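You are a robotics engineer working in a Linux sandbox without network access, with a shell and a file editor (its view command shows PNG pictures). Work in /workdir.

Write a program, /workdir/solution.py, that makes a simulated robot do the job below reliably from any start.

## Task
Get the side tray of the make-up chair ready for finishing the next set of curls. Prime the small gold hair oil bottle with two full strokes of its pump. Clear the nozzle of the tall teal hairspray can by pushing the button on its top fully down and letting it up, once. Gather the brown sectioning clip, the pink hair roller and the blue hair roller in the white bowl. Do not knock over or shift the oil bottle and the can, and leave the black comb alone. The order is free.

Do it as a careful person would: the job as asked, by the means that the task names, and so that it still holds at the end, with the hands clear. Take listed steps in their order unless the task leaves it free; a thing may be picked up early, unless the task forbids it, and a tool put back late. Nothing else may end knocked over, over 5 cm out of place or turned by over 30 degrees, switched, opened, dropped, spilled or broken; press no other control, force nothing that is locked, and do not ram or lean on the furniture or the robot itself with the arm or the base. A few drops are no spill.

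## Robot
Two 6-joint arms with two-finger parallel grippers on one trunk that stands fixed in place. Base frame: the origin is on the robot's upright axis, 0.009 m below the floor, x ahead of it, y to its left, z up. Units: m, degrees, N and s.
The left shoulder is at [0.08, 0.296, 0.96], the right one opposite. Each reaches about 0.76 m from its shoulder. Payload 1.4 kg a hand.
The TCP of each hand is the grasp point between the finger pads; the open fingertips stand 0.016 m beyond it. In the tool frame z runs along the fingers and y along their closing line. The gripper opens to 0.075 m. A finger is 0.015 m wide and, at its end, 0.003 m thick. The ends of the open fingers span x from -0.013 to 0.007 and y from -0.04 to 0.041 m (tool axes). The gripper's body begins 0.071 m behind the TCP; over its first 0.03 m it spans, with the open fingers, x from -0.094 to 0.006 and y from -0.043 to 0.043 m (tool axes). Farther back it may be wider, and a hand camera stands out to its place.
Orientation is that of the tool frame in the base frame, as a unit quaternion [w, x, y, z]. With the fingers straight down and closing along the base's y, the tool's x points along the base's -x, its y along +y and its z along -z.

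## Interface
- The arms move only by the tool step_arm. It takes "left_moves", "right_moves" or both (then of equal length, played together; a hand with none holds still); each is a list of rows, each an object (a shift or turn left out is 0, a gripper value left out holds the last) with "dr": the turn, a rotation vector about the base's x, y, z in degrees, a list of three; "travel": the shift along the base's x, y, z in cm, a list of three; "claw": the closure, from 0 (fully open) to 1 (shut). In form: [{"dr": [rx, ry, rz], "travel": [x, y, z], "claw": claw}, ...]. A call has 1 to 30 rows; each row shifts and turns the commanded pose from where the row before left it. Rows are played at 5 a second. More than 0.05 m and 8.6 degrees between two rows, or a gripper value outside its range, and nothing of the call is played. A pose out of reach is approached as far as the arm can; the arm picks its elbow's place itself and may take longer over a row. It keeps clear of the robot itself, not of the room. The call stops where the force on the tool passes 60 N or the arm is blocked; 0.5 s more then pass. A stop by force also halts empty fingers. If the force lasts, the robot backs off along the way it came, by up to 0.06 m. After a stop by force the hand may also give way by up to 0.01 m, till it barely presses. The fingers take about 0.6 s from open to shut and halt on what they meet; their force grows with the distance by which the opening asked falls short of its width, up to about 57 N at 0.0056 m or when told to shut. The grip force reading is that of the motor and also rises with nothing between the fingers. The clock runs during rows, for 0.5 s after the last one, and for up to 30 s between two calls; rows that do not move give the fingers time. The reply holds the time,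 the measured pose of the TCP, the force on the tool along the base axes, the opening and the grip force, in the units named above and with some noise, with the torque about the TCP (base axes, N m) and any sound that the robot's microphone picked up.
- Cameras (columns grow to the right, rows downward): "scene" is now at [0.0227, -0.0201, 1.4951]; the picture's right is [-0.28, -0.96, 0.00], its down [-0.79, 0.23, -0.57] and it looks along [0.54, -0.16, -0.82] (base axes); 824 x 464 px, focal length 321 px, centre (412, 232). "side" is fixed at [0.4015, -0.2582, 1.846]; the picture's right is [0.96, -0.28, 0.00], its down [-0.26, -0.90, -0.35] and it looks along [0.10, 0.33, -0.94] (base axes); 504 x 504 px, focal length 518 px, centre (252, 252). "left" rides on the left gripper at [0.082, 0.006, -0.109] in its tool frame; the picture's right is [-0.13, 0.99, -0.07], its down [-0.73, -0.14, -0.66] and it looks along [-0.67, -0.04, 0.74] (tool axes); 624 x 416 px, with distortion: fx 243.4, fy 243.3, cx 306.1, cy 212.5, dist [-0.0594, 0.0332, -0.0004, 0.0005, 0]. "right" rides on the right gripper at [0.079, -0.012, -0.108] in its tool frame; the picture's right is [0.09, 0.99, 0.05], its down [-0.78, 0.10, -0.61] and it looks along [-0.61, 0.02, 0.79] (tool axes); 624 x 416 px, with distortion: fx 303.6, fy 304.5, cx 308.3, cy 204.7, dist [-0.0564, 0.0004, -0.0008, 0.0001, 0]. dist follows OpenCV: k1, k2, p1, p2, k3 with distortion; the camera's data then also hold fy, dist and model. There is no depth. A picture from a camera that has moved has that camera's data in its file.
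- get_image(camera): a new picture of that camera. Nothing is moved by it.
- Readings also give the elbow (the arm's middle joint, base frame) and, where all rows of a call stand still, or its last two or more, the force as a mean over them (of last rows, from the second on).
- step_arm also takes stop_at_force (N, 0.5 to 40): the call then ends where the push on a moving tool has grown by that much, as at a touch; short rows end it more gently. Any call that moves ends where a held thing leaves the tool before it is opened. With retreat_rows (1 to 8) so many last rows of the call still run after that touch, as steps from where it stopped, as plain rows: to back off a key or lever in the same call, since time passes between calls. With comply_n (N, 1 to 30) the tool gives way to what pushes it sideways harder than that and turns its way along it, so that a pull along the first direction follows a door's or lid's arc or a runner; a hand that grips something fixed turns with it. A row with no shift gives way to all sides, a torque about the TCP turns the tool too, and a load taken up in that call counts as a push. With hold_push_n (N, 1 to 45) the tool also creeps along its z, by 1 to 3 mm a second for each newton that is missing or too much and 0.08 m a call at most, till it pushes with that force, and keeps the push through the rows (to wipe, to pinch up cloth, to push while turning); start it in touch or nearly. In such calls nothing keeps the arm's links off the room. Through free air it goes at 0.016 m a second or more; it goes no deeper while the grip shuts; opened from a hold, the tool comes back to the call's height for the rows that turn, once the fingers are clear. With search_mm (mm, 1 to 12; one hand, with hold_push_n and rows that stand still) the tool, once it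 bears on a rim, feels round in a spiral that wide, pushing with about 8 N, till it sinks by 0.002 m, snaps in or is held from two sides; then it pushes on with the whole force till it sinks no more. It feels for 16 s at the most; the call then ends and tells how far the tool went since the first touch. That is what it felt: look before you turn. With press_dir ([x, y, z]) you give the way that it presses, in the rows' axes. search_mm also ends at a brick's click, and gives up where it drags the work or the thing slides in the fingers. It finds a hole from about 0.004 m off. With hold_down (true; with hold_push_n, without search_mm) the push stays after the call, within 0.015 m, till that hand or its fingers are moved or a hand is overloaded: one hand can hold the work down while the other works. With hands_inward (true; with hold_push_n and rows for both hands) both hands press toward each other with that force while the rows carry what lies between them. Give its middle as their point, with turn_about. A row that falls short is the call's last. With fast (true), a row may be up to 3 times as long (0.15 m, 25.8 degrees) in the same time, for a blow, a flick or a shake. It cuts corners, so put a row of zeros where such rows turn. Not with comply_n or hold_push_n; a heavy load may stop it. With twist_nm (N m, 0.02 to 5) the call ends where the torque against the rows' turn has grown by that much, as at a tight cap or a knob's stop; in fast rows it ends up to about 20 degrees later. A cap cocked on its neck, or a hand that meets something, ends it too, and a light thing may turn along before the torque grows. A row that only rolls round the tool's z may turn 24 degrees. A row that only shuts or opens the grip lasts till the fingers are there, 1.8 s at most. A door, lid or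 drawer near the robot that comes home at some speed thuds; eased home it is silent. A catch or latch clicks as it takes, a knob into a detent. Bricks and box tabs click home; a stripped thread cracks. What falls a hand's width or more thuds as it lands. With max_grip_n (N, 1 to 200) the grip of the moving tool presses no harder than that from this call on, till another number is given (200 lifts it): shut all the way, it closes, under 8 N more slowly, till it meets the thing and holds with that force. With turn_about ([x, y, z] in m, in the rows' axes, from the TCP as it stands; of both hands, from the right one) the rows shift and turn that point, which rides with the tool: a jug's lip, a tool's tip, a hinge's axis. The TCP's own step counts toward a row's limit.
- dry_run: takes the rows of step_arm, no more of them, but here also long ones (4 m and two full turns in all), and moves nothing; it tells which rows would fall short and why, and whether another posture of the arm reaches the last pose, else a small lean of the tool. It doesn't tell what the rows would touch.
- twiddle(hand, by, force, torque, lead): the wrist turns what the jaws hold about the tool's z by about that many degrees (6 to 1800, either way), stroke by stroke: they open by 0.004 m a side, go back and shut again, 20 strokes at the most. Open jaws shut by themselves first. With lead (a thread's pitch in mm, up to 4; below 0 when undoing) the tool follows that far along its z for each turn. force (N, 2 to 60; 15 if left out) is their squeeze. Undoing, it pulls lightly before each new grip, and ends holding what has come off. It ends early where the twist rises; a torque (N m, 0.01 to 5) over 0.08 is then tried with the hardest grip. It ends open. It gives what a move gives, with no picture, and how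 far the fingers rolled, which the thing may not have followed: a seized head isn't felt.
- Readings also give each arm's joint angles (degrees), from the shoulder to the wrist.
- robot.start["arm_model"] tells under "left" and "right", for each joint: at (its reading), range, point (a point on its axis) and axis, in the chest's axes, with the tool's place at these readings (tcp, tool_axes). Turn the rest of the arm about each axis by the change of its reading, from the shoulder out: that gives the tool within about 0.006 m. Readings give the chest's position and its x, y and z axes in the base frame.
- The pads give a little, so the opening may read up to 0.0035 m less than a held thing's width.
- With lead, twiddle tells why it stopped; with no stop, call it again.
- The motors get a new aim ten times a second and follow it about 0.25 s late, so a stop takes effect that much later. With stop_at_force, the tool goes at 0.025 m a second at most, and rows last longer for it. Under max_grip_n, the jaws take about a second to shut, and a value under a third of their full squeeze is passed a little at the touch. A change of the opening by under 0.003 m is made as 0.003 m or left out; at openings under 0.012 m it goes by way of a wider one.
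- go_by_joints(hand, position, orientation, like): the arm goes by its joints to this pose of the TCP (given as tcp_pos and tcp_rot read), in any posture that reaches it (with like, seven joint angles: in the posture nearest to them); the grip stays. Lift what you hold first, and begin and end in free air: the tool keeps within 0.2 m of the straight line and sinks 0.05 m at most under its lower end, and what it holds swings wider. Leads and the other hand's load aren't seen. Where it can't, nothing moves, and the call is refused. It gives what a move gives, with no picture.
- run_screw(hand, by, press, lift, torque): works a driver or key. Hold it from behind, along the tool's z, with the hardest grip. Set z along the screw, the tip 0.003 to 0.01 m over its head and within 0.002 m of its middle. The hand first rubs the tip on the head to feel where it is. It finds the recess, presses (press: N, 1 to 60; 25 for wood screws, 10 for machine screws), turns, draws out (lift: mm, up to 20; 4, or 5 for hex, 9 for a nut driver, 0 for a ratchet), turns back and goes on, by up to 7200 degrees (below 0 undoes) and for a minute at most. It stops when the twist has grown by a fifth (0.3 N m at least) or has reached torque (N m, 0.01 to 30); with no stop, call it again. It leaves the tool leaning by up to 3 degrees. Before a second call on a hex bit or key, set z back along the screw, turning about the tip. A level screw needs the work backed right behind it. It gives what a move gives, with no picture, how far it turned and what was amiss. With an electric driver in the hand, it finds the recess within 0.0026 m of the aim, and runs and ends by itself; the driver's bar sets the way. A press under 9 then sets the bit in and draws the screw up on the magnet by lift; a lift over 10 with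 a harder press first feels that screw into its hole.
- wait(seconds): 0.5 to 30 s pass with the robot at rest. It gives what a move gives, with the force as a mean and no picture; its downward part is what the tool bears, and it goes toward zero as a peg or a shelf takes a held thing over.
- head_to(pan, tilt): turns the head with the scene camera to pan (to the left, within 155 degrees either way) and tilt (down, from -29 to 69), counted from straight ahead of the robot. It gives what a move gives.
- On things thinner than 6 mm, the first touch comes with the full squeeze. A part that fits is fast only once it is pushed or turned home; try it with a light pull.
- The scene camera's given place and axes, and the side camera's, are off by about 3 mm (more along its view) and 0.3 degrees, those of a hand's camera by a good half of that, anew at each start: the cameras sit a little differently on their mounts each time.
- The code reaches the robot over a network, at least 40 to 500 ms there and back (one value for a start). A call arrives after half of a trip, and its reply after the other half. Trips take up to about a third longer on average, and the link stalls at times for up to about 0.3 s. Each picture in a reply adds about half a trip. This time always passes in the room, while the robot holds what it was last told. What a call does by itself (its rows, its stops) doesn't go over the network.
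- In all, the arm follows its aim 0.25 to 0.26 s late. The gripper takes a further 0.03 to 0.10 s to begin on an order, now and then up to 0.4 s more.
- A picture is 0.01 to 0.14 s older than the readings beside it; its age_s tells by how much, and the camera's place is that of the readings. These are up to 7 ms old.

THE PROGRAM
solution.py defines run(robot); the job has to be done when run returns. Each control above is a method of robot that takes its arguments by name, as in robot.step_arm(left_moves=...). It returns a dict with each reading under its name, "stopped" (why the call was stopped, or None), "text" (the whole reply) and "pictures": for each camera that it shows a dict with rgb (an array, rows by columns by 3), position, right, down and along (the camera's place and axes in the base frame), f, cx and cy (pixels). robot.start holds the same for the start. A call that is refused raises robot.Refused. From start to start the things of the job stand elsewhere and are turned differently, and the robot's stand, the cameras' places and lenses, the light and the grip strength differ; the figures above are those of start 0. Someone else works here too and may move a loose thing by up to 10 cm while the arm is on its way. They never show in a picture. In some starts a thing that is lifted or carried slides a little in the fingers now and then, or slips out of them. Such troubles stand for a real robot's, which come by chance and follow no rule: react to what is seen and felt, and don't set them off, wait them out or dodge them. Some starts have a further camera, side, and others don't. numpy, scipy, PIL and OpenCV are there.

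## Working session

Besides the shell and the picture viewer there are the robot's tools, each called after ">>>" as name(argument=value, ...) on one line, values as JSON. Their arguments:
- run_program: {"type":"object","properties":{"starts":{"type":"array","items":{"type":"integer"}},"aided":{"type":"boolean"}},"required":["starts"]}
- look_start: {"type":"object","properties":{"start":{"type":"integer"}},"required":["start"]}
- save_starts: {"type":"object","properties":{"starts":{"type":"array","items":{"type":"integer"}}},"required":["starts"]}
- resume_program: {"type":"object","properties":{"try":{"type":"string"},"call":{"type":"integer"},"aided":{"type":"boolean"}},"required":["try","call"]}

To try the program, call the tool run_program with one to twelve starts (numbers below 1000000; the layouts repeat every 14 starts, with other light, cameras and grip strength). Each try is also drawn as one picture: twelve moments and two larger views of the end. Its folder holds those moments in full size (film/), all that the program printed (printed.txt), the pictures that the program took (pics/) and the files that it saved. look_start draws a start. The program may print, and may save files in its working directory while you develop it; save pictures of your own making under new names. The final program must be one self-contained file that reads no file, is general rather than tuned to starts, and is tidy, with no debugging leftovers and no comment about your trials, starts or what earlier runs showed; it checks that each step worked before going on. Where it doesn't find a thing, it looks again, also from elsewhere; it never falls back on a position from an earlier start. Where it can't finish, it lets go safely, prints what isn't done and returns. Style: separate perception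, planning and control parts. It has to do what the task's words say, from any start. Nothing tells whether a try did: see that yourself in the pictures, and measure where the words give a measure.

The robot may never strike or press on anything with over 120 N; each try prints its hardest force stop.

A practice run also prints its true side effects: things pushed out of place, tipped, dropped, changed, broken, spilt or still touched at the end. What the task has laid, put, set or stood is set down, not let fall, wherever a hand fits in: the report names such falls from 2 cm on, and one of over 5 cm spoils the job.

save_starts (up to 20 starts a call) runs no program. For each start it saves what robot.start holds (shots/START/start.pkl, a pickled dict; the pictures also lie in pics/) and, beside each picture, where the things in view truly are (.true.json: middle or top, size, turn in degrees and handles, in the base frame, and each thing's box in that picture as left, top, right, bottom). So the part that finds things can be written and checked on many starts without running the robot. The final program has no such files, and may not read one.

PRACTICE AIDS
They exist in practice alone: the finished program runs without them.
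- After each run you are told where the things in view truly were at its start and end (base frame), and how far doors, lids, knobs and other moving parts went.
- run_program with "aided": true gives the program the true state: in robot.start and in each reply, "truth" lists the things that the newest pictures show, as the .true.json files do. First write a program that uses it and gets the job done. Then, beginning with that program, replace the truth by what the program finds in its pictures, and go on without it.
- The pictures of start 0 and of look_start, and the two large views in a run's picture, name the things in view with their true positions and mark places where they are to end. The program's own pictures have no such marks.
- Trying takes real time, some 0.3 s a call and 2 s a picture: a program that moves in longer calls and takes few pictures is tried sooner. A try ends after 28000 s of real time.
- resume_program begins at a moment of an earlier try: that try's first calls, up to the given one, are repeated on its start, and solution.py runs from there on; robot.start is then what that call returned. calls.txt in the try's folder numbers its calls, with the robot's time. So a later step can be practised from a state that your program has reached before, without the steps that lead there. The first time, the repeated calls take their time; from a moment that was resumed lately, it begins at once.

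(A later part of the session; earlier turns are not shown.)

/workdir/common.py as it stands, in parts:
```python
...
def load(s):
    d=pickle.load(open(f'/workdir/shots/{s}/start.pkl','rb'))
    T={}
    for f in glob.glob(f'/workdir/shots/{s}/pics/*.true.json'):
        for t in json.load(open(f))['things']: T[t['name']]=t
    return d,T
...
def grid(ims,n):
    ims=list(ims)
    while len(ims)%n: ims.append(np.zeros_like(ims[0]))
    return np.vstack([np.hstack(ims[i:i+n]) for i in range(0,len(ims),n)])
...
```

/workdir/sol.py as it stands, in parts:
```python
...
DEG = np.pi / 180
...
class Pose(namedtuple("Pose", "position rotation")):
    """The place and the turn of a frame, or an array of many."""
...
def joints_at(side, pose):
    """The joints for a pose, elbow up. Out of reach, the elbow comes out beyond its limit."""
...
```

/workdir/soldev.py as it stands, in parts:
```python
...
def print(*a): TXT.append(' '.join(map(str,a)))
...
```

View /workdir/runs/014_start10/film.png

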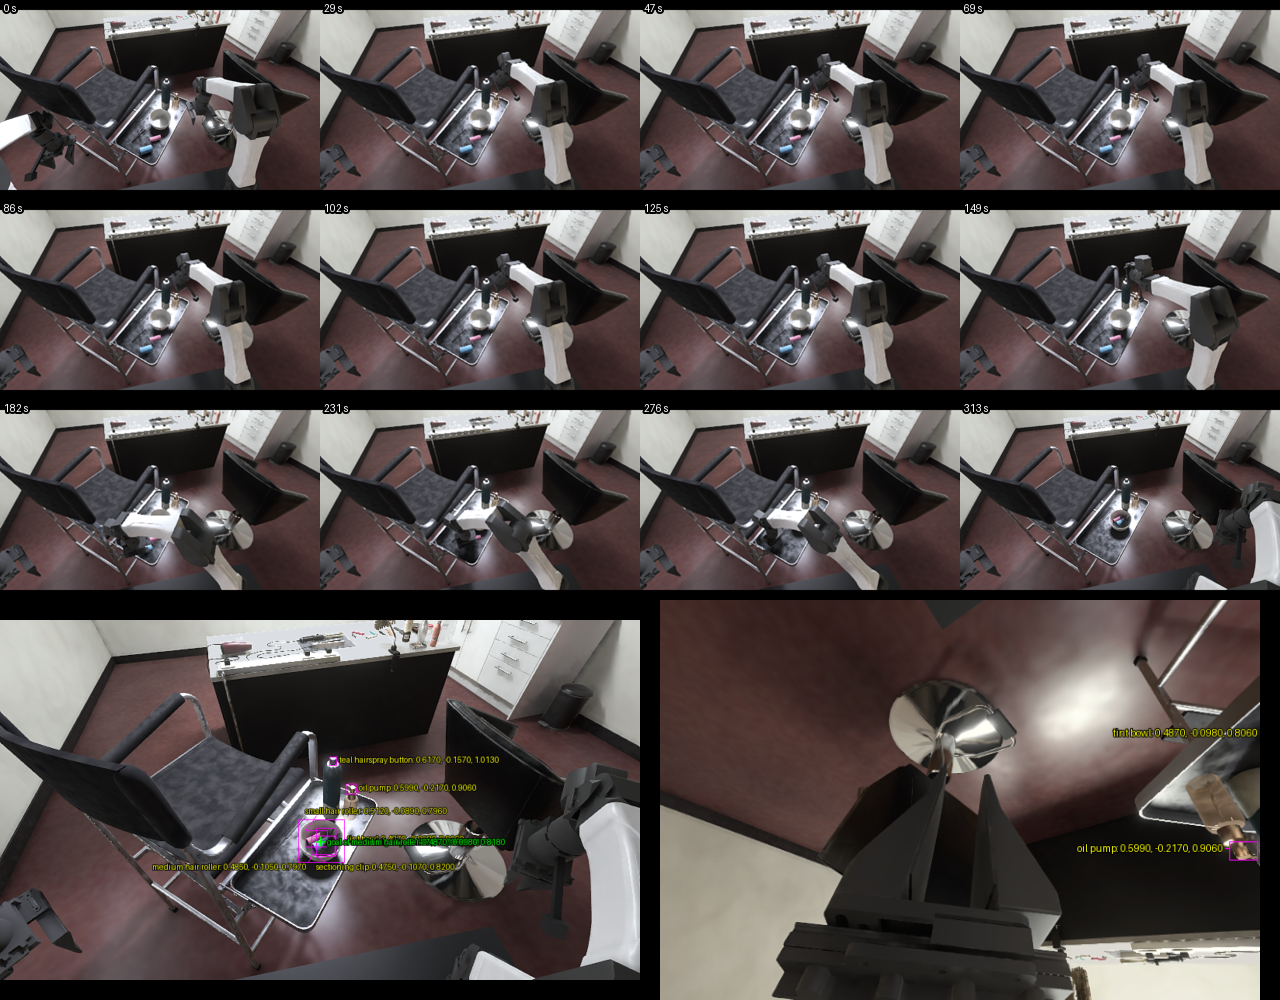

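```bash
cd /workdir; cut -c1-230 runs/014_start10/dev.txt
```

```text
  search can 0.87 at [ 0.618 -0.159  0.778] 0 true ([0.617, -0.157, 1.013], None) 0.4s
  search bot 0.84 at [ 0.596 -0.222  0.778] 0 true ([0.594, -0.22, 0.835], 127.0) 0.4s
  search bowl 0.82 at [ 0.495 -0.099  0.778] 0 true ([0.494, -0.098, 0.806], 97.0) 0.2s
  search blue 0.89 at [0.335 0.004 0.796] 98 true ([0.334, 0.007, 0.793], 97.0) 1.4s
  search pink 0.90 at [ 0.391 -0.054  0.792] 97 true ([0.389, -0.051, 0.79], 97.0) 1.4s
plan right cost 0.70 at [ 0.592 -0.222  0.935] tilt 33 q [ 8. 41. 62. 44.  0.  0.] 0.2s
plan right cost 0.45 at [ 0.413 -0.107  0.952] tilt 15 q [ 29.  25.  80.  61.  -6. -22.] 0.0s
  #3 look r t=12 err [ 0.8 -2.2  1.9 -3.   1.5  0.8] [-2. -0. -3.] can 0.80/0.5 bot 0.81/0.6 bowl 0.97/1.0 blue 0.93/1.0 pink 0.92/1.0 tray 0.91/0.5 miss ['clip'] 1.5s
  search clip 0.86 at [0.433 0.04  0.785] 312 true ([0.437, 0.048, 0.783], -45.0) 4.5s
plan right cost 0.70 at [ 0.593 -0.223  0.934] tilt 30 q [  6.  48.  50.  56. -10. -15.] 0.2s
  #5 look r t=24 err [ 0.2 -1.8  1.1 -2.2  1.1 -0.1] [-4.  2. -3.] can 0.54/0.3 bot 0.83/0.9 bowl 0.80/0.4 tray 0.62/0.3 miss [] 0.5s
plan right cost 0.66 at [ 0.594 -0.223  0.934] tilt 33 q [  6.  46.  56.  50. -10. -14.] 0.2s
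   #11 settle [ 0.9 -0.2  1. ] trim [-0.   0.5 -0.2  0.  -0.  -0. ] F [-0.78, 0.22, 0.73]
  #12 look r t=36 err [ 0.1 -1.7  1.1 -2.1  1.2 -0.3] [-4.  2. -3.] can 0.61/0.4 bot 0.80/0.9 bowl 0.59/0.3 tray 0.54/0.3 miss [] 0.5s
     tip [-0.4 -1.6  7.3] scale 0.992
   #15 settle [3.2 0.2 2.9] trim [ 0.   1.   0.1  0.9 -0.1  0. ] F [-1.61, -0.33, 1.01]
  #17 look r t=44 err [ 0.  -1.7  1.1 -2.   1.1 -0.4] [-5.  2. -3.] can 0.59/0.3 bot 0.77/0.8 bowl 0.59/0.3 tray 0.50/0.3 miss [] 0.4s
     tip [ 0.9 -1.5  3.2] scale 0.992
   #18 push 4.0/31.3 F [-0.01, 0.17, 6.82] lag [ 0.   2.9  1.3  3.6  0.2 -0.1] [(-0.0, [0.596, -0.219, 0.916]), (-0.0, [0.617, -0.157, 1.022])]
  #19 look r t=46 err [ 0.  -1.7  1.1 -1.8  1.1 -0.5] [-4.  2. -3.] can 0.57/0.3 bot 0.78/0.8 bowl 0.57/0.3 tray 0.49/0.3 miss [] 0.5s
     tip [ 0.1 -1.6  3.9] scale 0.991
   #20 push 8.0/31.3 F [-1.6, -0.59, 10.46] lag [-0.   4.3  2.6  5.5  0.4 -0.1] [(-0.0, [0.596, -0.219, 0.916]), (-0.0, [0.617, -0.157, 1.022])]
  #21 look r t=49 err [ 0.1 -1.7  1.1 -1.8  1.  -0.4] [-4.  2. -3.] can 0.58/0.3 bot 0.78/0.8 bowl 0.59/0.3 tray 0.50/0.3 miss [] 0.5s
     tip [-0.1 -1.5  3.9] scale 0.991
   #22 push 12.0/31.3 F [-0.48, -0.19, 14.02] lag [0.1 5.6 3.7 7.5 0.7 0. ] [(0.0016, [0.596, -0.219, 0.915]), (-0.0, [0.617, -0.157, 1.022])]
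  #23 look r t=52 err [ 0.1 -1.6  1.1 -2.   0.9 -0.4] [-4.  2. -3.] can 0.56/0.3 bot 0.77/0.8 bowl 0.59/0.3 tray 0.50/0.3 miss [] 0.5s
     tip [ 0.  -1.9  1.7] scale 0.992
   #24 push 16.0/31.3 F [1.06, -0.13, 18.23] lag [ 0.1  7.2  4.1 10.2  1.1  0.1] [(0.0038, [0.596, -0.219, 0.912]), (-0.0, [0.617, -0.157, 1.022])]
  #25 look r t=55 err [ 0.1 -1.6  1.  -2.1  0.8 -0.4] [-4.  2. -3.] can 0.56/0.3 bot 0.78/0.8 bowl 0.57/0.3 tray 0.52/0.3 miss [] 0.5s
     tip [ 0.1 -1.4 -0.2] scale 0.992
   #26 push 20.0/31.3 F [0.11, -0.21, 21.53] lag [ 0.1  8.1  5.9 11.4  1.3  0. ] [(0.0052, [0.596, -0.219, 0.911]), (-0.0, [0.617, -0.157, 1.022])]
  #27 look r t=58 err [ 0.2 -1.6  1.  -2.3  0.9 -0.4] [-4.  2. -3.] can 0.54/0.3 bot 0.78/0.8 bowl 0.58/0.3 tray 0.52/0.3 miss [] 0.5s
     tip [-0.2 -1.4 -2.1] scale 0.992
   #28 push 24.0/31.3 F [4.15, 0.16, 25.11] lag [ 0.1  9.4  6.3 14.2  1.7 -0. ] [(0.0065, [0.596, -0.219, 0.91]), (-0.0, [0.617, -0.157, 1.022])]
  #29 look r t=61 err [ 0.2 -1.9  0.8 -2.3  0.9 -0.3] [-4.  2. -3.] can 0.54/0.3 bot 0.81/0.8 bowl 0.57/0.3 tray 0.52/0.3 miss [] 0.5s
     tip [ 0.6 -1.2 -3.9] scale 0.992
   #30 push 28.0/31.3 F [1.31, 0.1, 27.56] lag [ 0.1 10.7  7.5 16.3  1.9  0.1] [(0.007, [0.596, -0.219, 0.909]), (-0.0, [0.617, -0.157, 1.022])]
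  #31 look r t=64 err [ 0.2 -1.9  0.8 -2.2  0.8 -0.3] [-4.  2. -3.] can 0.52/0.3 bot 0.81/0.8 bowl 0.56/0.3 tray 0.52/0.3 miss [] 0.5s
     tip [ 0.4 -1.4 -4.3] scale 0.992
   #32 push 0.0/31.3 F [-7.11, -0.75, 0.2] lag [ 0.1  1.2  0.6  1.2  0.1 -0.1] [(-0.0, [0.597, -0.219, 0.916]), (-0.0, [0.617, -0.157, 1.022])]
   #36 settle [-0.2  0.3  0.6] trim [ 0.2  1.1 -1.   0.8  0.2 -0.1] F [-3.95, -0.52, -0.31]
  #37 look r t=77 err [ 0.1 -1.7  0.9 -1.8  1.1 -0.5] [-4.  2. -3.] can 0.57/0.3 bot 0.79/0.9 bowl 0.60/0.3 tray 0.53/0.3 miss [] 0.5s
     tip [-2.3 -1.8  3.4] scale 0.992
   #42 settle [-1.   0.4 -2. ] trim [-0.  -0.9  0.2 -0.2 -0.3  0. ] F [-1.84, -0.55, -2.42]
  #43 look r t=86 err [ 0.2 -1.7  0.9 -1.8  1.2 -0.5] [-4.  2. -3.] can 0.59/0.3 bot 0.80/0.8 bowl 0.61/0.3 tray 0.52/0.3 miss [] 0.5s
     tip [-1.5  1.4  5.5] scale 0.992
   #44 settle [-0.   0.5  0.3] trim [-0.  -0.9  0.2 -0.2 -0.3  0. ] F [5.18, 0.57, 0.12]
  #45 look r t=89 err [ 0.2 -1.6  0.9 -1.9  1.1 -0.5] [-4.  2. -3.] can 0.60/0.3 bot 0.82/0.9 bowl 0.59/0.3 tray 0.51/0.3 miss [] 0.5s
     tip [0.4 1.1 6.7] scale 0.992
   #48 settle [-0.1  0.5  3.5] trim [-0.1 -0.2  0.1  0.  -0.1  0.1] F [1.68, 0.62, 0.72]
  #50 look r t=97 err [ 0.3 -1.6  0.9 -1.8  1.1 -0.5] [-4.  2. -3.] can 0.59/0.3 bot 0.78/0.8 bowl 0.58/0.3 tray 0.50/0.3 miss [] 0.5s
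     tip [-0.2  1.1  3.6] scale 0.992
   #51 push 4.0/31.6 F [-1.66, 0.16, 4.33] lag [-0.1  1.8  1.4  2.   0.4 -0.1] [(-0.0, [0.597, -0.219, 0.916]), (-0.0, [0.617, -0.157, 1.022])]
  #52 look r t=100 err [ 0.3 -1.6  0.9 -1.7  1.1 -0.4] [-4.  2. -3.] can 0.59/0.3 bot 0.78/0.8 bowl 0.59/0.3 tray 0.49/0.3 miss [] 0.5s
     tip [-0.   0.8  3.5] scale 0.992
   #53 push 8.0/31.6 F [-1.84, -0.03, 8.47] lag [-0.1  3.6  2.1  4.5  0.6 -0.2] [(-0.0, [0.597, -0.219, 0.916]), (-0.0, [0.617, -0.157, 1.022])]
  #54 look r t=102 err [ 0.3 -1.6  0.9 -1.6  1.1 -0.4] [-4.  2. -3.] can 0.58/0.3 bot 0.77/0.8 bowl 0.58/0.3 tray 0.49/0.3 miss [] 0.5s
     tip [-0.3  1.1  3.8] scale 0.992
   #55 push 12.0/31.6 F [3.12, 0.09, 14.04] lag [-0.1  5.1  2.8  6.8  0.9 -0.1] [(0.0014, [0.597, -0.219, 0.915]), (-0.0, [0.617, -0.157, 1.022])]
  #56 look r t=105 err [ 0.3 -1.5  0.9 -1.8  1.  -0.4] [-4.  2. -3.] can 0.56/0.3 bot 0.79/0.8 bowl 0.60/0.3 tray 0.50/0.3 miss [] 0.5s
     tip [-0.5  1.1  1.5] scale 0.992
   #57 push 16.0/31.6 F [-1.57, 0.09, 15.6] lag [-0.1  6.5  3.9  8.7  1.2 -0.1] [(0.0025, [0.597, -0.219, 0.914]), (-0.0, [0.617, -0.157, 1.022])]
  #58 look r t=108 err [ 0.3 -1.5  0.9 -1.8  1.  -0.4] [-4.  2. -3.] can 0.55/0.3 bot 0.79/0.8 bowl 0.59/0.3 tray 0.50/0.3 miss [] 0.5s
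     tip [-0.6  0.8  1.3] scale 0.992
   #59 push 20.0/31.6 F [0.89, 0.05, 19.78] lag [-0.1  7.9  4.5 10.9  1.5 -0. ] [(0.0043, [0.597, -0.219, 0.912]), (-0.0, [0.617, -0.157, 1.022])]
  #60 look r t=111 err [ 0.3 -1.6  0.7 -2.   0.9 -0.4] [-4.  2. -3.] can 0.53/0.3 bot 0.79/0.8 bowl 0.60/0.3 tray 0.52/0.3 miss [] 0.5s
     tip [-0.6  1.4 -0.8] scale 0.992
   #61 push 24.0/31.6 F [1.35, 0.51, 22.81] lag [-0.1  9.3  5.6 13.   1.8 -0. ] [(0.0058, [0.597, -0.219, 0.91]), (-0.0, [0.617, -0.157, 1.022])]
  #62 look r t=114 err [ 0.3 -1.5  0.7 -2.   0.9 -0.3] [-4.  2. -3.] can 0.51/0.3 bot 0.80/0.7 bowl 0.61/0.3 tray 0.52/0.3 miss [] 0.5s
     tip [-0.5  0.9 -2.8] scale 0.992
   #63 push 28.0/31.6 F [-0.01, 0.28, 25.2] lag [ 0.   9.9  7.1 14.8  2.1 -0. ] [(0.007, [0.597, -0.219, 0.909]), (-0.0, [0.617, -0.157, 1.022])]
  #64 look r t=117 err [ 0.3 -1.8  0.6 -2.1  0.8 -0.3] [-4.  2. -3.] can 0.51/0.3 bot 0.81/0.8 bowl 0.59/0.3 tray 0.53/0.3 miss [] 0.5s
     tip [ 0.4  0.8 -4.5] scale 0.992
   #65 push 31.6/31.6 F [0.95, 0.37, 29.21] lag [-0.1 11.5  7.8 16.9  2.3 -0. ] [(0.007, [0.597, -0.219, 0.909]), (-0.0, [0.617, -0.157, 1.022])]
  #66 look r t=120 err [ 0.3 -1.8  0.6 -2.   0.9 -0.3] [-4.  2. -3.] can 0.51/0.3 bot 0.81/0.8 bowl 0.59/0.3 tray 0.53/0.3 miss [] 0.5s
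     tip [-0.1  0.8 -4.2] scale 0.992
   #67 push 0.0/31.6 F [-1.15, -0.14, 0.61] lag [-0.1  0.2  0.5 -0.1  0.2 -0.2] [(-0.0, [0.598, -0.219, 0.916]), (-0.0, [0.617, -0.157, 1.022])]
plan right cost 0.19 at [ 0.608 -0.16   1.036] tilt 70 q [14. 22. 94. -2. -1.  0.] 0.2s
  #71 look r t=134 err [ 0.3 -1.9  0.6 -1.9  0.9 -0.4] [-4.  2. -3.] can 0.86/0.6 miss [] 0.4s
plan right cost 0.00 at [ 0.608 -0.16   1.036] tilt 70 q [14. 22. 94. -2. -1.  0.] 0.2s
   #77 settle [ 0.9 -0.2  0.5] trim [-0.1  0.6 -0.5  0.4 -0.1 -0.1] F [-0.68, -0.53, 0.6]
  #78 look r t=147 err [ 0.3 -1.9  0.8 -1.8  0.9  0. ] [-4.  1. -2.] can 0.86/0.6 miss [] 0.5s
     tip [-0.7 -1.3  6.1] scale 1.005
   #81 settle [1.9 0.5 2.5] trim [ 0.1  0.7  0.5  0.3 -0.1 -0.4] F [-1.09, -0.19, 1.1]
  #83 look r t=154 err [ 0.2 -1.8  0.8 -1.9  0.8  0.3] [-4.  1. -2.] can 0.79/0.6 miss [] 0.4s
     tip [ 2.1 -0.7  2.1] scale 1.005
   #84 push 3.5/18.2 F [-0.57, -0.1, 5.09] lag [-0.1  2.2  1.7  5.5 -0.2 -0.3] [(-0.0, [0.597, -0.219, 0.916]), (0.003, [0.617, -0.157, 1.019])]
  #85 look r t=157 err [ 0.2 -1.7  0.7 -1.6  0.8  0.4] [-4.  1. -2.] can 0.78/0.6 miss [] 0.4s
     tip [ 1.2  0.6 -1.2] scale 1.005
   #86 push 7.0/18.2 F [-2.25, -0.64, 8.17] lag [-0.   3.6  2.9 10.  -0.1 -0.2] [(-0.0, [0.597, -0.219, 0.916]), (0.003, [0.617, -0.157, 1.019])]
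  #87 look r t=160 err [ 0.3 -1.6  0.6 -1.4  0.8  0.5] [-4.  1. -3.] can 0.79/0.6 miss [] 0.5s
     tip [ 1.7  1.4 -1.4] scale 1.005
   #88 push 0.0/18.2 F [-2.36, -0.86, 0.21] lag [-0.1  0.7  0.5  1.2 -0.2 -0.3] [(-0.0, [0.597, -0.219, 0.916]), (0.0014, [0.617, -0.157, 1.021])]
plan right cost 2.03 at [0.337 0.005 0.803] tilt 7 q [ 49.  53.  70.  64.  -6. -46.] 1.4s
  #92 look r t=176 err [ 0.4 -0.9  1.2 -3.2  1.4  0.5] [-5.  1. -1.] bowl 0.08/0.1 blue 0.94/1.0 pink 0.92/0.6 clip 0.88/0.9 tray 0.52/0.3 miss [] 0.5s
plan right cost 1.85 at [ 0.337 -0.005  0.804] tilt 10 q [ 54.  48.  80.  56.   9. -41.] 1.4s
  #94 look r t=182 err [ 0.5 -0.9  1.1 -3.1  1.2  0.3] [-5.  1. -1.] bowl 0.57/0.3 blue 0.96/1.0 pink 0.88/0.8 clip 0.91/0.8 tray 0.55/0.3 miss [] 0.5s
plan right cost 1.81 at [ 0.337 -0.005  0.804] tilt 10 q [ 54.  47.  81.  56.   9. -41.] 1.3s
   #96 settle [-0.7 -0.2 -2.2] trim [-0.3  0.5  1.1 -1.   0.5 -0.4] F [0.57, 2.34, 1.33]
  #97 look r t=189 err [ 0.7 -0.9  1.4 -3.4  1.1  0.2] [-5.  1. -1.] bowl 0.35/0.2 blue 0.93/1.0 pink 0.86/0.7 clip 0.87/0.8 tray 0.47/0.2 miss [] 0.5s
   #98 settle [-0.2 -0.7  0.4] trim [-0.3  0.5  1.1 -1.   0.5 -0.4] F [-1.8, -1.42, 1.57]
   #99 opening 0.000 -> 0.0351 16.5 [0.333, 0.007, 0.794]
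plan right cost 1.49 at [ 0.495 -0.113  0.81 ] tilt 7 q [ 30.  55.  65.  63.   6. -89.] 0.1s
  #102 look r t=204 err [ 0.7 -1.2  1.  -2.4  1.2  0.2] [-5.  1. -3.] bowl 0.99/0.7 clip 0.57/0.3 tray 0.62/0.3 miss [] 0.4s
plan right cost 1.33 at [ 0.495 -0.112  0.81 ] tilt 7 q [ 30.  55.  65.  63.   6. -89.] 0.1s
   #104 settle [ 0.6  0.9 -0.8] trim [-0.3  0.7  0.9 -0.8 -0.2 -0.5] F [-2.12, -0.75, 1.37]
   #105 settle [-0.6 -0.6  0.3] trim [-0.3  0.7  0.9 -0.8 -0.2 -0.5] F [-0.04, 0.1, 2.03]
   #106 opening 0.044 -> 0.0441 0.0 [0.486, -0.098, 0.799]
  #108 look r t=217 err [ 0.4 -1.2  0.9 -2.5  1.2  0. ] [-5.  0. -3.] bowl 0.99/0.8 pink 0.37/0.2 clip 0.74/0.5 tray 0.50/0.3 miss [] 0.4s
plan right cost 2.70 at [ 0.392 -0.052  0.802] tilt 10 q [ 45.  47.  82.  53.   9. -51.] 0.5s
  #110 look r t=221 err [ 0.6 -0.9  0.6 -2.4  1.3  0.4] [-5.  0. -3.] bowl 0.97/0.6 pink 0.89/1.0 clip 0.86/0.5 tray 0.53/0.3 miss [] 0.5s
plan right cost 2.76 at [ 0.393 -0.053  0.802] tilt 10 q [ 44.  47.  83.  52.   9. -52.] 0.6s
   #112 settle [-0.4 -0.4 -1. ] trim [-0.3  0.8  0.5 -0.4  0.3 -0.8] F [-1.59, -1.07, 1.18]
  #113 look r t=227 err [ 0.8 -0.9  0.7 -2.4  1.3  0.4] [-5.  0. -2.] bowl 0.84/0.4 pink 0.87/1.0 clip 0.52/0.3 tray 0.41/0.2 miss [] 0.5s
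   #114 settle [-0.   0.3  0.4] trim [-0.3  0.8  0.5 -0.4  0.3 -0.8] F [-0.9, 0.43, 1.92]
   #115 opening 0.000 -> 0.0272 14.8 [0.389, -0.051, 0.79]
plan right cost 2.61 at [ 0.511 -0.086  0.819] tilt 16 q [ 32.  47.  79.  43.   7. -88.] 0.0s
  #118 look r t=242 err [ 0.7 -1.   0.5 -2.   1.2 -0. ] [-5.  0. -3.] bowl 0.99/0.7 clip 0.20/0.1 tray 0.64/0.3 miss [] 0.4s
plan right cost 2.36 at [ 0.511 -0.086  0.817] tilt 16 q [ 32.  48.  79.  42.   7. -87.] 0.0s
   #120 settle [-0.1  0.4  0.3] trim [-0.3  0.7  0.9 -0.9  0.2 -0.4] F [-0.41, 0.67, 1.75]
   #121 settle [-0.8 -0.1  0.6] trim [-0.3  0.7  0.9 -0.9  0.2 -0.4] F [-0.37, 0.33, 1.9]
   #122 opening 0.036 -> 0.0357 0.1 [0.506, -0.083, 0.795]
  #124 look r t=255 err [ 0.4 -1.   0.5 -2.1  1.1 -0.1] [-5.  0. -3.] bowl 0.99/0.8 clip 0.72/0.7 tray 0.60/0.3 miss [] 0.4s
plan right cost 3.94 at [0.435 0.039 0.799] tilt 7 q [ 46.  56.  65.  55.  -1. -89.] 1.7s
  #126 look r t=262 err [ 0.4 -0.8  0.5 -2.3  1.2  0.1] [-5.  0. -3.] bowl 0.50/0.2 clip 0.86/1.0 tray 0.55/0.3 miss [] 0.4s
plan right cost 3.91 at [0.435 0.04  0.799] tilt 7 q [ 46.  56.  64.  55.  -1. -89.] 1.6s
   #128 settle [-0.5  0.2 -0.1] trim [ 0.1  0.4  1.5 -1.3  0.  -0.4] F [-0.96, -1.12, 1.48]
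  #129 look r t=270 err [ 0.4 -0.7  0.7 -2.4  1.3  0. ] [-6. -0. -2.] bowl 0.30/0.2 clip 0.84/1.0 tray 0.38/0.2 miss [] 0.4s
   #132 settle [-0.7  0.2 -1.4] trim [ 0.   0.5  0.3 -0.5  0.1 -0.1] F [-1.58, -2.11, 0.19]
   #133 opening 0.000 -> 0.0123 12.6 [0.437, 0.048, 0.783]
plan right cost 3.74 at [ 0.473 -0.109  0.833] tilt 14 q [  34.   44.   82.   54.   13. -101.] 0.1s
  #136 look r t=288 err [ 0.5 -1.   0.6 -2.4  1.2 -0. ] [-6. -0. -2.] bowl 0.99/0.8 tray 0.61/0.3 miss [] 0.4s
plan right cost 3.67 at [ 0.473 -0.109  0.833] tilt 14 q [  34.   44.   82.   54.   13. -101.] 0.1s
   #138 settle [-0.1 -0.3 -0.5] trim [-0.3  0.4  1.2 -1.1  0.8 -0.5] F [-0.74, 0.0, 1.33]
   #140 settle [ 2.1 -0.9  2. ] trim [-0.3  0.6  1.  -0.7 -0.2 -0.5] F [-1.5, -0.09, 2.15]
   #141 opening 0.020 -> 0.0202 0.0 [0.479, -0.107, 0.819]
  #143 look r t=302 err [ 0.5 -0.9  0.4 -2.2  1.2  0.2] [-6. -0. -2.] bowl 0.99/0.8 tray 0.59/0.3 miss [] 0.4s
The tray is ready.
```

```bash
cd /workdir && cat > ov.py <<'E'
import sys,glob,cv2
from common import grid
d=glob.glob(f'/workdir/runs/{sys.argv[1]}*')[0]
fs=[f'{d}/o_{int(n):03d}.jpg' for n in sys.argv[2:]] or sorted(glob.glob(d+'/o_*.jpg'))
ims=[cv2.imread(f) for f in fs]
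n=2 if len(ims)<=6 else 3 if len(ims)<=12 else 5
if n==5: ims=[cv2.resize(i,None,fx=.6,fy=.6,interpolation=cv2.INTER_AREA) for i in ims]
cv2.imwrite('/workdir/v/a.png',grid(ims,n))
E
cat > moves.py <<'E'
import sys,glob,pickle,numpy as np
for r in sys.argv[1:]:
    L=pickle.load(open(glob.glob(f'/workdir/runs/{r}*/log.pkl')[0],'rb'));last={}
    print(r)
    for i,(n,k,o) in enumerate(L):
        for t in o.get('truth',[]):
            if t['name'] in('brown clip jaw',): continue
            c=np.array(t['centre'])
            if t['name'] in ('oil pump','teal hairspray button'): c[2]=0
            if t['name'] in last and np.abs(c-last[t['name']][1]).max()>.0015: 
                if np.abs(c-last[t['name']][1]).max()<.03 or 'roller' not in t['name'] and 'clip' not in t['name']: print('  ',last[t['name']][0],i,t['name'],((c-last[t['name']][1])*1000).round(),t.get('tilt'),t.get('yaw'))
                last[t['name']]=(i,c)
            elif t['name'] not in last: last[t['name']]=(i,c)
            else: last[t['name']]=(i,last[t['name']][1])
E
python ov.py 014 3 17 83 102 124 143; python moves.py 014; du -sh runs/014*; df -h /workdir | tail -1
```

```text
014
   13 14 oil pump [4. 1. 0.] None None
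   13 14 hair oil bottle [3. 1. 0.] 0 127.0
   14 15 oil pump [-2. -1.  0.] None None
   102 103 medium hair roller [  3.   2. -14.] 6 120.0
   103 104 medium hair roller [  1.  -2. -10.] 7 120.0
   105 106 tint bowl [-2.  2.  1.] 1 100.0
   105 106 medium hair roller [ 2.  3. -3.] 15 122.0
   106 107 tint bowl [-2.  0. -1.] 0 100.0
   106 107 medium hair roller [-13.  -8.  -2.] 30 121.0
   118 119 small hair roller [  3.   3. -10.] 15 119.0
   119 120 small hair roller [ 0. -4. -9.] 14 119.0
   121 122 tint bowl [-1.  2.  1.] 1 102.0
   121 122 small hair roller [ -2.   0. -13.] 19 120.0
   122 123 small hair roller [-3.  1. -1.] 30 123.0
   122 123 medium hair roller [-2.  2.  0.] 30 123.0
   136 137 sectioning clip [  0.  -2. -18.] 14 -46.0
   137 138 sectioning clip [ 0. -6. -7.] 15 -45.0
   138 139 tint bowl [-1. -3. -1.] 0 104.0
   138 139 small hair roller [10. -5.  2.] 1 112.0
   138 139 medium hair roller [16.  0.  1.] 63 112.0
   141 142 sectioning clip [-4.  0.  1.] 31 -48.0
   141 142 small hair roller [-1. -2.  0.] 1 110.0
   141 142 medium hair roller [-2. -1. -1.] 60 110.0
60M	runs/014_start10
/dev/vda        252G  2.0G   80G   3% /
```

View /workdir/v/a.png

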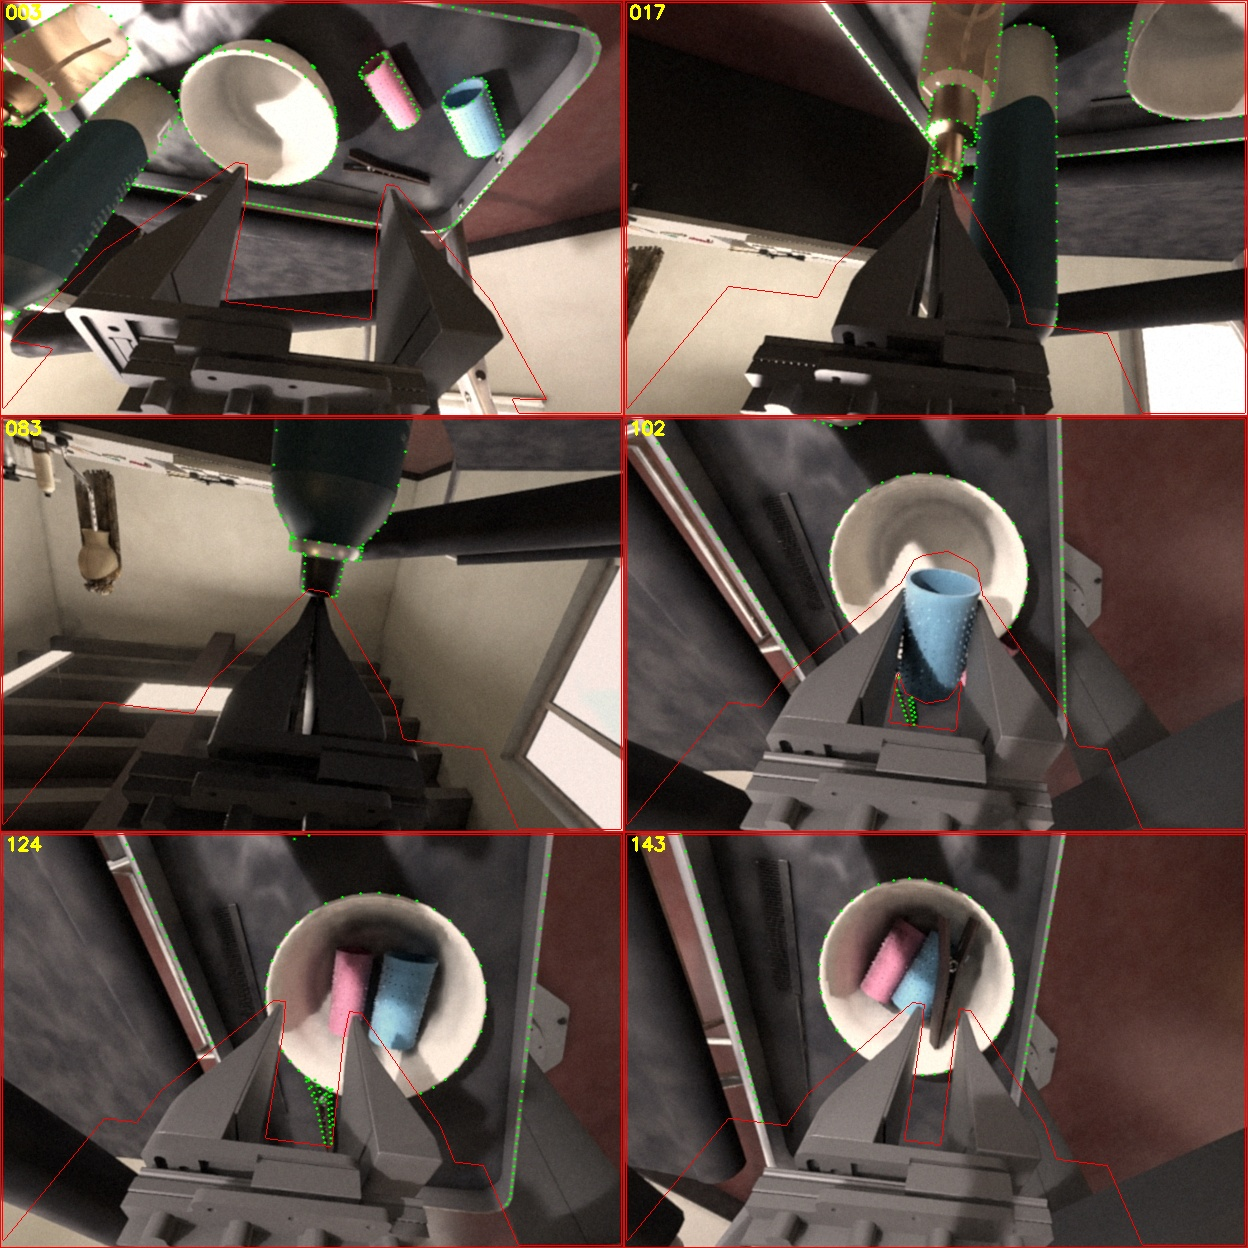

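```bash
cd /workdir && export OMP_NUM_THREADS=1 && cat > fric.py <<'E'
import sys,glob,pickle
from sol import *
np.set_printoptions(suppress=True,linewidth=220,precision=2)
def rp(o,s):
    w,x,y,z=o[s+'_tcp_rot'];return Pose(np.array(o[s+'_tcp_pos']),Rotation.from_quat([x,y,z,w]).as_matrix())
def data(r):
    L=pickle.load(open(glob.glob(f'/workdir/runs/{r}*/log.pkl')[0],'rb'))
    cmd={s:rp(L[0][2],s) for s in ('left','right')};q={s:joints_at(s,cmd[s]) for s in cmd};out=[]
    for i,(n,k,o) in enumerate(L):
        if n!='step_arm': continue
        for s in cmd:
            if s+'_moves' not in k: continue
            for row in k[s+'_moves']:
                cmd[s]=Pose(cmd[s].position+np.array(row['travel'])/100,Rotation.from_rotvec(np.array(row.get('dr',[0,0,0]))*DEG).as_matrix()@cmd[s].rotation)
            qq=joints_at(s,rp(o,s));out.append((i,s,(qq-q[s])/DEG,(joints_at(s,cmd[s])-qq)/DEG,qq/DEG,o.get(s+'_mean force')));q[s]=qq
    return out
if __name__=='__main__':
    for i,s,d,l,q,F in data(sys.argv[1]):
        if abs(l).max()<2.5: print(i,s[0],' '.join('%6.1f:%5.2f'%(a,b) for a,b in zip(d,l)),F)
E
python fric.py 014
```

```text
1 l   24.3: 0.22  -32.3:-0.51   -4.4:-0.30   22.8: 0.27   -0.1:-0.29  -15.7:-0.50 [0.4, -0.22, -2.26]
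2 r   28.5: 0.16   -1.4:-0.45  -13.2:-0.58    0.6: 0.23   -5.1:-0.24  -20.8:-0.49 [-0.95, -0.76, -1.92]
4 r  -22.3:-0.26   15.4: 0.33  -24.5:-0.17   -3.7: 0.02   -4.1:-0.22    6.0:-0.11 [-4.22, -0.29, -1.14]
6 r    0.0:-0.06    5.0: 0.48   -6.0:-0.19   -1.5:-0.42   -0.5:-0.13    0.7: 0.10 [-9.63, -1.11, -2.95]
7 r   -0.1:-0.00   -0.3: 0.16    3.6: 0.70   -3.6:-0.66   -0.1:-0.05   -0.1: 0.24 [2.07, -0.04, 1.95]
8 r    0.0:-0.05   -0.2: 0.50    1.6:-0.20   -1.3:-0.08    0.1:-0.22    0.4: 0.13 [3.4, -0.19, 2.15]
9 r   -0.1: 0.02    0.3: 0.51   -0.7:-0.41    0.6:-0.03   -0.5: 0.09   -0.0: 0.02 [-8.01, -0.75, -2.09]
10 r    0.1:-0.03    0.1: 0.47   -0.4:-0.20    0.0: 0.02    0.5:-0.04   -0.1:-0.02 [-10.33, -0.93, -2.93]
11 r   -0.1:-0.00   -0.0: 0.47    0.1:-0.06   -0.0: 0.10   -0.1:-0.05    0.1:-0.12 [-0.78, 0.22, 0.73]
13 r    0.1: 0.03   -0.1: 0.60    0.8: 0.52   -1.0:-0.53   -0.0:-0.04   -0.0: 0.17 [1.52, 0.3, 2.08]
14 r    0.0: 0.05   -0.2: 0.92    1.1: 0.13   -1.9: 0.84    0.0:-0.05    0.3: 0.05 [1.49, -0.35, 2.29]
15 r    0.0: 0.06    0.0: 1.21   -0.2:-0.10    0.5: 1.79    0.0:-0.10   -0.0:-0.07 [-1.61, -0.33, 1.01]
16 r    0.0: 0.05   -0.0: 1.20    0.1: 0.56   -0.1: 1.15    0.0:-0.10    0.0:-0.08 [3.02, -0.28, 4.26]
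32 r    0.0: 0.09   -1.7: 1.16   -0.5: 0.57   -1.2: 1.16   -0.6: 0.14    0.2:-0.10 [-7.11, -0.75, 0.2]
33 r   -0.1: 0.10    0.5: 0.31   -5.9:-0.63    5.1: 0.50   -0.2: 0.18   -0.0: 0.05 [-0.64, -0.21, -0.52]
34 r    0.2: 0.11    0.1: 0.85    3.3:-0.66   -2.2: 0.57    0.5: 0.28   -0.0:-0.04 [-1.94, 0.03, 0.52]
35 r    0.0: 0.21    0.7: 1.05   -0.5:-0.90    0.4: 0.74    0.4: 0.16   -0.0:-0.08 [-7.9, -1.29, -1.84]
36 r    0.2: 0.09   -0.0: 1.28    0.1:-1.22   -0.1: 0.97    0.2:-0.16    0.1:-0.19 [-3.95, -0.52, -0.31]
38 r    0.0: 0.18    0.4: 0.60   -0.7:-0.75   -0.2: 0.90   -0.4:-0.06    0.1:-0.09 [-0.45, -0.04, 0.43]
39 r    0.0: 0.12    0.1: 0.06   -0.1:-0.49    0.3: 0.75    0.0:-0.30   -0.1:-0.02 [-1.28, -0.6, -0.65]
40 r    0.0: 0.05    0.1:-0.55   -0.3: 0.11    0.5: 0.09   -0.3:-0.22   -0.0: 0.10 [0.88, 0.26, -0.69]
41 r   -0.0:-0.02   -0.4:-0.81    0.6: 0.18   -0.4:-0.19    0.1:-0.27    0.2: 0.03 [4.33, 0.44, 0.28]
42 r   -0.0:-0.05   -0.1:-1.00    0.0: 0.21   -0.1:-0.43   -0.1:-0.20    0.0:-0.05 [-1.84, -0.55, -2.42]
44 r   -0.1:-0.07   -0.2:-0.71    0.0: 0.03   -0.4:-0.06    0.0:-0.28   -0.1: 0.04 [5.18, 0.57, 0.12]
46 r   -0.0:-0.07   -0.3:-0.65    1.5: 0.49   -1.2:-0.46   -0.0:-0.21   -0.0: 0.06 [5.16, 0.54, 1.45]
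47 r   -0.0:-0.11   -0.3:-0.15    0.7: 0.08   -0.8: 0.03   -0.0:-0.10    0.0: 0.08 [8.1, 0.94, 2.61]
48 r   -0.0:-0.13    0.2: 0.16   -0.6: 0.21    0.7:-0.12    0.1:-0.06    0.2:-0.08 [1.68, 0.62, 0.72]
49 r    0.0:-0.14   -0.1: 0.22    0.4: 0.64   -0.4:-0.48   -0.0:-0.05    0.0:-0.09 [2.77, 0.32, 2.05]
51 r   -0.1:-0.08   -0.0: 1.84    0.3: 1.41   -0.2: 2.05   -0.1: 0.43   -0.0:-0.06 [-1.66, 0.16, 4.33]
67 r    0.1:-0.14   -1.4: 0.21   -1.0: 0.48   -1.0:-0.10   -0.6: 0.18    0.1:-0.17 [-1.15, -0.14, 0.61]
68 r    0.0:-0.00    0.9: 0.10   -7.4: 0.57    6.0:-0.22   -0.1: 0.13    0.1:-0.06 [-8.97, -0.7, -2.59]
69 r   -0.3:-0.25   -8.4:-0.58   15.3:-0.16   -4.6: 0.25    0.4: 0.13   -0.5:-0.33 [7.66, 1.31, 1.25]
70 r    7.5:-0.02  -27.3:-0.79   38.0: 0.57  -49.2:-0.50    8.7: 0.10   14.0: 0.05 [3.49, 0.09, 0.5]
72 r    0.0: 0.02    9.2: 0.61  -10.4:-0.38    0.5:-0.35    0.1:-0.03    0.1: 0.09 [-5.89, -1.71, -1.84]
73 r    0.0:-0.02    0.6: 0.42    1.8: 0.68   -2.9:-0.73   -0.0: 0.01    0.0: 0.06 [0.77, -0.22, 1.93]
74 r   -0.0:-0.03    0.0: 0.84    1.6:-0.19   -1.9: 0.35    0.0: 0.03   -0.0: 0.16 [0.16, 0.15, 2.45]
75 r   -0.1: 0.02    0.5: 0.79   -0.4:-0.69    0.7: 0.77   -0.1: 0.17    0.2: 0.04 [-6.16, -1.9, -1.89]
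76 r    0.1:-0.05    0.1: 0.60   -0.7:-0.46    0.8: 0.42    0.4:-0.05    0.0:-0.12 [-4.48, -1.23, -1.69]
77 r   -0.1:-0.06   -0.1: 0.48    0.0:-0.25   -0.4: 0.42   -0.1:-0.23   -0.1:-0.22 [-0.68, -0.53, 0.6]
79 r    0.1: 0.01    0.3: 0.63   -0.1: 0.67   -0.4:-0.66    0.0:-0.11   -0.3:-0.26 [0.39, -0.41, 2.39]
80 r   -0.0: 0.08   -0.0: 0.68    1.4: 0.51   -2.1: 0.28   -0.1:-0.09   -0.0:-0.40 [2.53, 0.06, 3.03]
81 r    0.0: 0.14    0.1: 0.64   -0.0: 0.36   -0.1: 1.33   -0.2: 0.14   -0.1:-0.43 [-1.09, -0.19, 1.1]
82 r    0.0: 0.13    0.0: 0.77   -0.0: 0.91    0.0: 0.66    0.0: 0.13    0.0:-0.43 [0.67, -0.01, 2.62]
88 r    0.1:-0.10   -0.1: 0.74   -0.1: 0.49   -0.8: 1.23    0.1:-0.22    0.1:-0.28 [-2.36, -0.86, 0.21]
89 r   -0.0: 0.02   -0.0:-0.73   -3.7:-0.33    4.6: 0.11    0.0:-0.00    0.2:-0.16 [-0.43, -0.67, -2.93]
90 r   -0.1:-0.18  -10.8:-0.70   10.1: 0.59    0.0: 0.49    0.2:-0.27   -0.2:-0.24 [4.91, 0.79, 1.09]
91 r   34.3: 0.18   39.2: 0.62  -45.0: 0.25   80.3: 0.11   -4.6:-0.22  -45.6:-0.71 [-1.46, -2.28, 0.32]
93 r    6.5: 0.13   -9.2:-0.91   18.0: 0.77  -10.6:-0.27   13.8: 0.38    6.1: 0.05 [4.28, 5.8, 0.14]
95 r   -0.1:-0.30    1.5: 0.47    4.2: 1.08   -7.0:-0.90    0.2: 0.44   -0.4:-0.41 [-0.46, 0.01, 1.83]
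96 r   -0.3:-0.27    0.6: 0.32    1.3: 0.87   -1.2:-0.66    0.3: 0.63   -0.3:-0.57 [0.57, 2.34, 1.33]
98 r   -0.7:-0.22    3.8: 0.73    2.1: 0.75   -6.1:-0.78    0.1: 0.63   -0.6:-0.13 [-1.8, -1.42, 1.57]
99 r   -0.0:-0.21    0.1: 0.59    0.5: 0.20   -0.5:-0.23    0.2: 0.41    0.0:-0.14 [-0.97, -0.45, 0.84]
100 r    0.4: 0.23   -6.3:-0.68   -4.6:-0.40   12.3: 0.44    0.0: 0.37    0.3: 0.25 [-0.37, -1.61, -2.07]
101 r  -23.5:-0.40    8.9: 0.87  -23.6:-0.31   11.5: 0.12   -2.8:-0.17  -48.2:-0.51 [-3.2, -1.49, 0.17]
103 r   -0.0:-0.29    0.8: 0.69    1.8: 0.83   -2.9:-0.74   -0.1:-0.16    0.0:-0.50 [-0.04, 0.63, 1.8]
104 r   -0.3:-0.30    1.0: 0.44    0.6: 1.14   -0.7:-0.78   -0.3:-0.03   -0.6:-0.41 [-2.12, -0.75, 1.37]
105 r   -0.1:-0.24    3.0: 0.85   10.2: 0.60  -13.1:-0.74    0.1:-0.09   -0.1:-0.36 [-0.04, 0.1, 2.03]
106 r    0.0:-0.27   -0.1: 0.97    0.3: 0.30   -0.4:-0.31   -0.0:-0.07    0.0:-0.38 [-0.87, -0.6, 1.76]
107 r    0.1:-0.10   -2.7:-0.97  -11.8:-0.10   15.7:-0.23   -0.1: 0.10    0.0:-0.00 [0.29, -0.31, -2.38]
109 r   15.0: 0.12  -11.5:-0.83   21.4: 0.58  -11.0:-0.37    2.6: 0.37   39.2: 0.11 [3.73, 3.23, -0.04]
111 r   -0.3:-0.30    1.9: 0.79    5.0: 0.44   -8.7:-0.36    0.0: 0.27   -0.9:-0.72 [-0.06, 1.06, 2.02]
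112 r   -0.3:-0.29    0.9: 0.76    0.6: 0.27   -0.5:-0.27    0.2: 0.34   -1.1:-0.41 [-1.59, -1.07, 1.18]
114 r   -0.4:-0.32    3.6: 0.72    1.4: 0.65   -5.1:-0.63    0.0: 0.35   -0.5:-0.41 [-0.9, 0.43, 1.92]
115 r   -0.1:-0.22    0.0: 0.70    0.7:-0.09   -0.6: 0.01   -0.1: 0.44   -0.0:-0.39 [-1.05, -0.59, 0.68]
116 r    0.5: 0.02   -6.1:-0.99   -5.2: 0.15   13.3:-0.14    0.1: 0.14    0.2:-0.15 [1.15, 0.51, -2.72]
117 r  -12.2:-0.36    1.6: 0.38   -8.7: 0.30   -8.1:-0.77   -2.1: 0.21  -34.5:-0.78 [-5.96, -3.46, -1.04]
119 r   -0.0:-0.27    0.6: 0.65    1.6: 0.83   -3.0:-0.85   -0.0: 0.22    0.0:-0.39 [0.3, 0.38, 1.98]
120 r   -0.3:-0.29    0.5: 0.85    1.2: 0.52   -1.3:-0.48    0.2: 0.30   -0.2:-0.63 [-0.41, 0.67, 1.75]
121 r    0.0:-0.29    4.1: 1.03    7.1: 0.23  -11.2:-0.37    0.0: 0.30    0.0:-0.63 [-0.37, 0.33, 1.9]
122 r   -0.1:-0.21    0.1: 0.97   -0.1: 0.37    0.1:-0.50   -0.1: 0.41    0.0:-0.67 [-1.45, -0.78, 1.8]
123 r    0.1:-0.11   -4.2:-0.91   -9.8:-0.19   14.9: 0.18    0.1:-0.08   -0.1: 0.19 [-0.32, -0.55, -2.3]
125 r   14.1: 0.23    5.9: 0.16  -11.9: 1.14   11.6:-0.59   -8.0: 0.10   -1.3:-0.40 [-5.15, -5.85, -0.64]
127 r    0.2: 0.09    4.4: 0.41    4.4: 1.41   -8.7:-1.22    0.0: 0.03    0.1:-0.33 [0.26, 0.22, 1.65]
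128 r    0.2: 0.02    0.2: 0.61    1.9: 1.00   -1.7:-0.84    0.1:-0.01   -0.1:-0.58 [-0.96, -1.12, 1.48]
130 r    0.1: 0.02    2.6: 0.48    0.2: 0.80   -2.6:-0.80   -0.0:-0.05    0.2:-0.28 [-0.81, -1.31, 0.88]
131 r   -0.1: 0.03    0.1: 0.50   -0.1: 0.24    0.1:-0.47   -0.2: 0.10   -0.1:-0.14 [-4.43, -5.24, 0.12]
132 r    0.1:-0.02    0.1: 0.45   -0.4: 0.06    0.2:-0.30    0.1: 0.18    0.1:-0.05 [-1.58, -2.11, 0.19]
133 r   -0.0: 0.03    0.0: 0.42   -0.1: 0.20   -0.0:-0.26    0.1: 0.12   -0.0: 0.00 [-2.84, -2.79, 0.22]
134 r   -0.0: 0.11   -5.0:-1.36   -6.4: 0.92   12.8:-0.67   -0.1: 0.19   -0.1:-0.05 [-0.97, -1.65, -2.1]
135 r  -11.7:-0.27  -11.9: 0.46   17.2: 1.03   -3.0:-0.66   13.3: 0.59  -11.6:-0.44 [-1.26, -0.77, 1.29]
137 r   -0.2:-0.25    1.1: 0.42    2.1: 1.09   -2.6:-1.04    0.0: 0.71    0.0:-0.48 [-0.88, 0.16, 1.64]
138 r   -0.2:-0.32    0.4: 0.45    1.4: 0.84   -1.3:-0.79    1.0: 0.41   -0.5:-0.53 [-0.74, 0.0, 1.33]
139 r   -0.0:-0.30    2.7: 0.59    4.2: 0.98   -7.3:-0.68    0.6:-0.16   -0.1:-0.46 [-0.36, 0.64, 2.41]
140 r   -0.0:-0.34    0.1: 0.70   -0.1: 0.93    0.1:-0.37   -0.1:-0.98   -0.0:-0.43 [-1.5, -0.09, 2.15]
141 r    0.0:-0.37   -0.1: 0.77    0.4: 0.55   -0.5: 0.15    0.1:-1.11    0.0:-0.44 [2.07, 2.29, 2.48]
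142 r    0.0: 0.01   -4.1:-0.70  -11.0: 0.31   15.9:-0.44   -0.5: 0.54    0.1:-0.08 [0.83, 0.66, -0.89]
144 r  -66.1:-0.56  -57.4: 0.07   37.3: 0.29    7.9: 0.30  -12.6:-0.29   92.0:-0.11 None
145 r   -6.8:-0.75   -5.7:-0.18    3.5: 0.74    1.3:-0.17   -1.2:-0.41    9.8:-0.30 [2.26, -0.52, 2.31]
```

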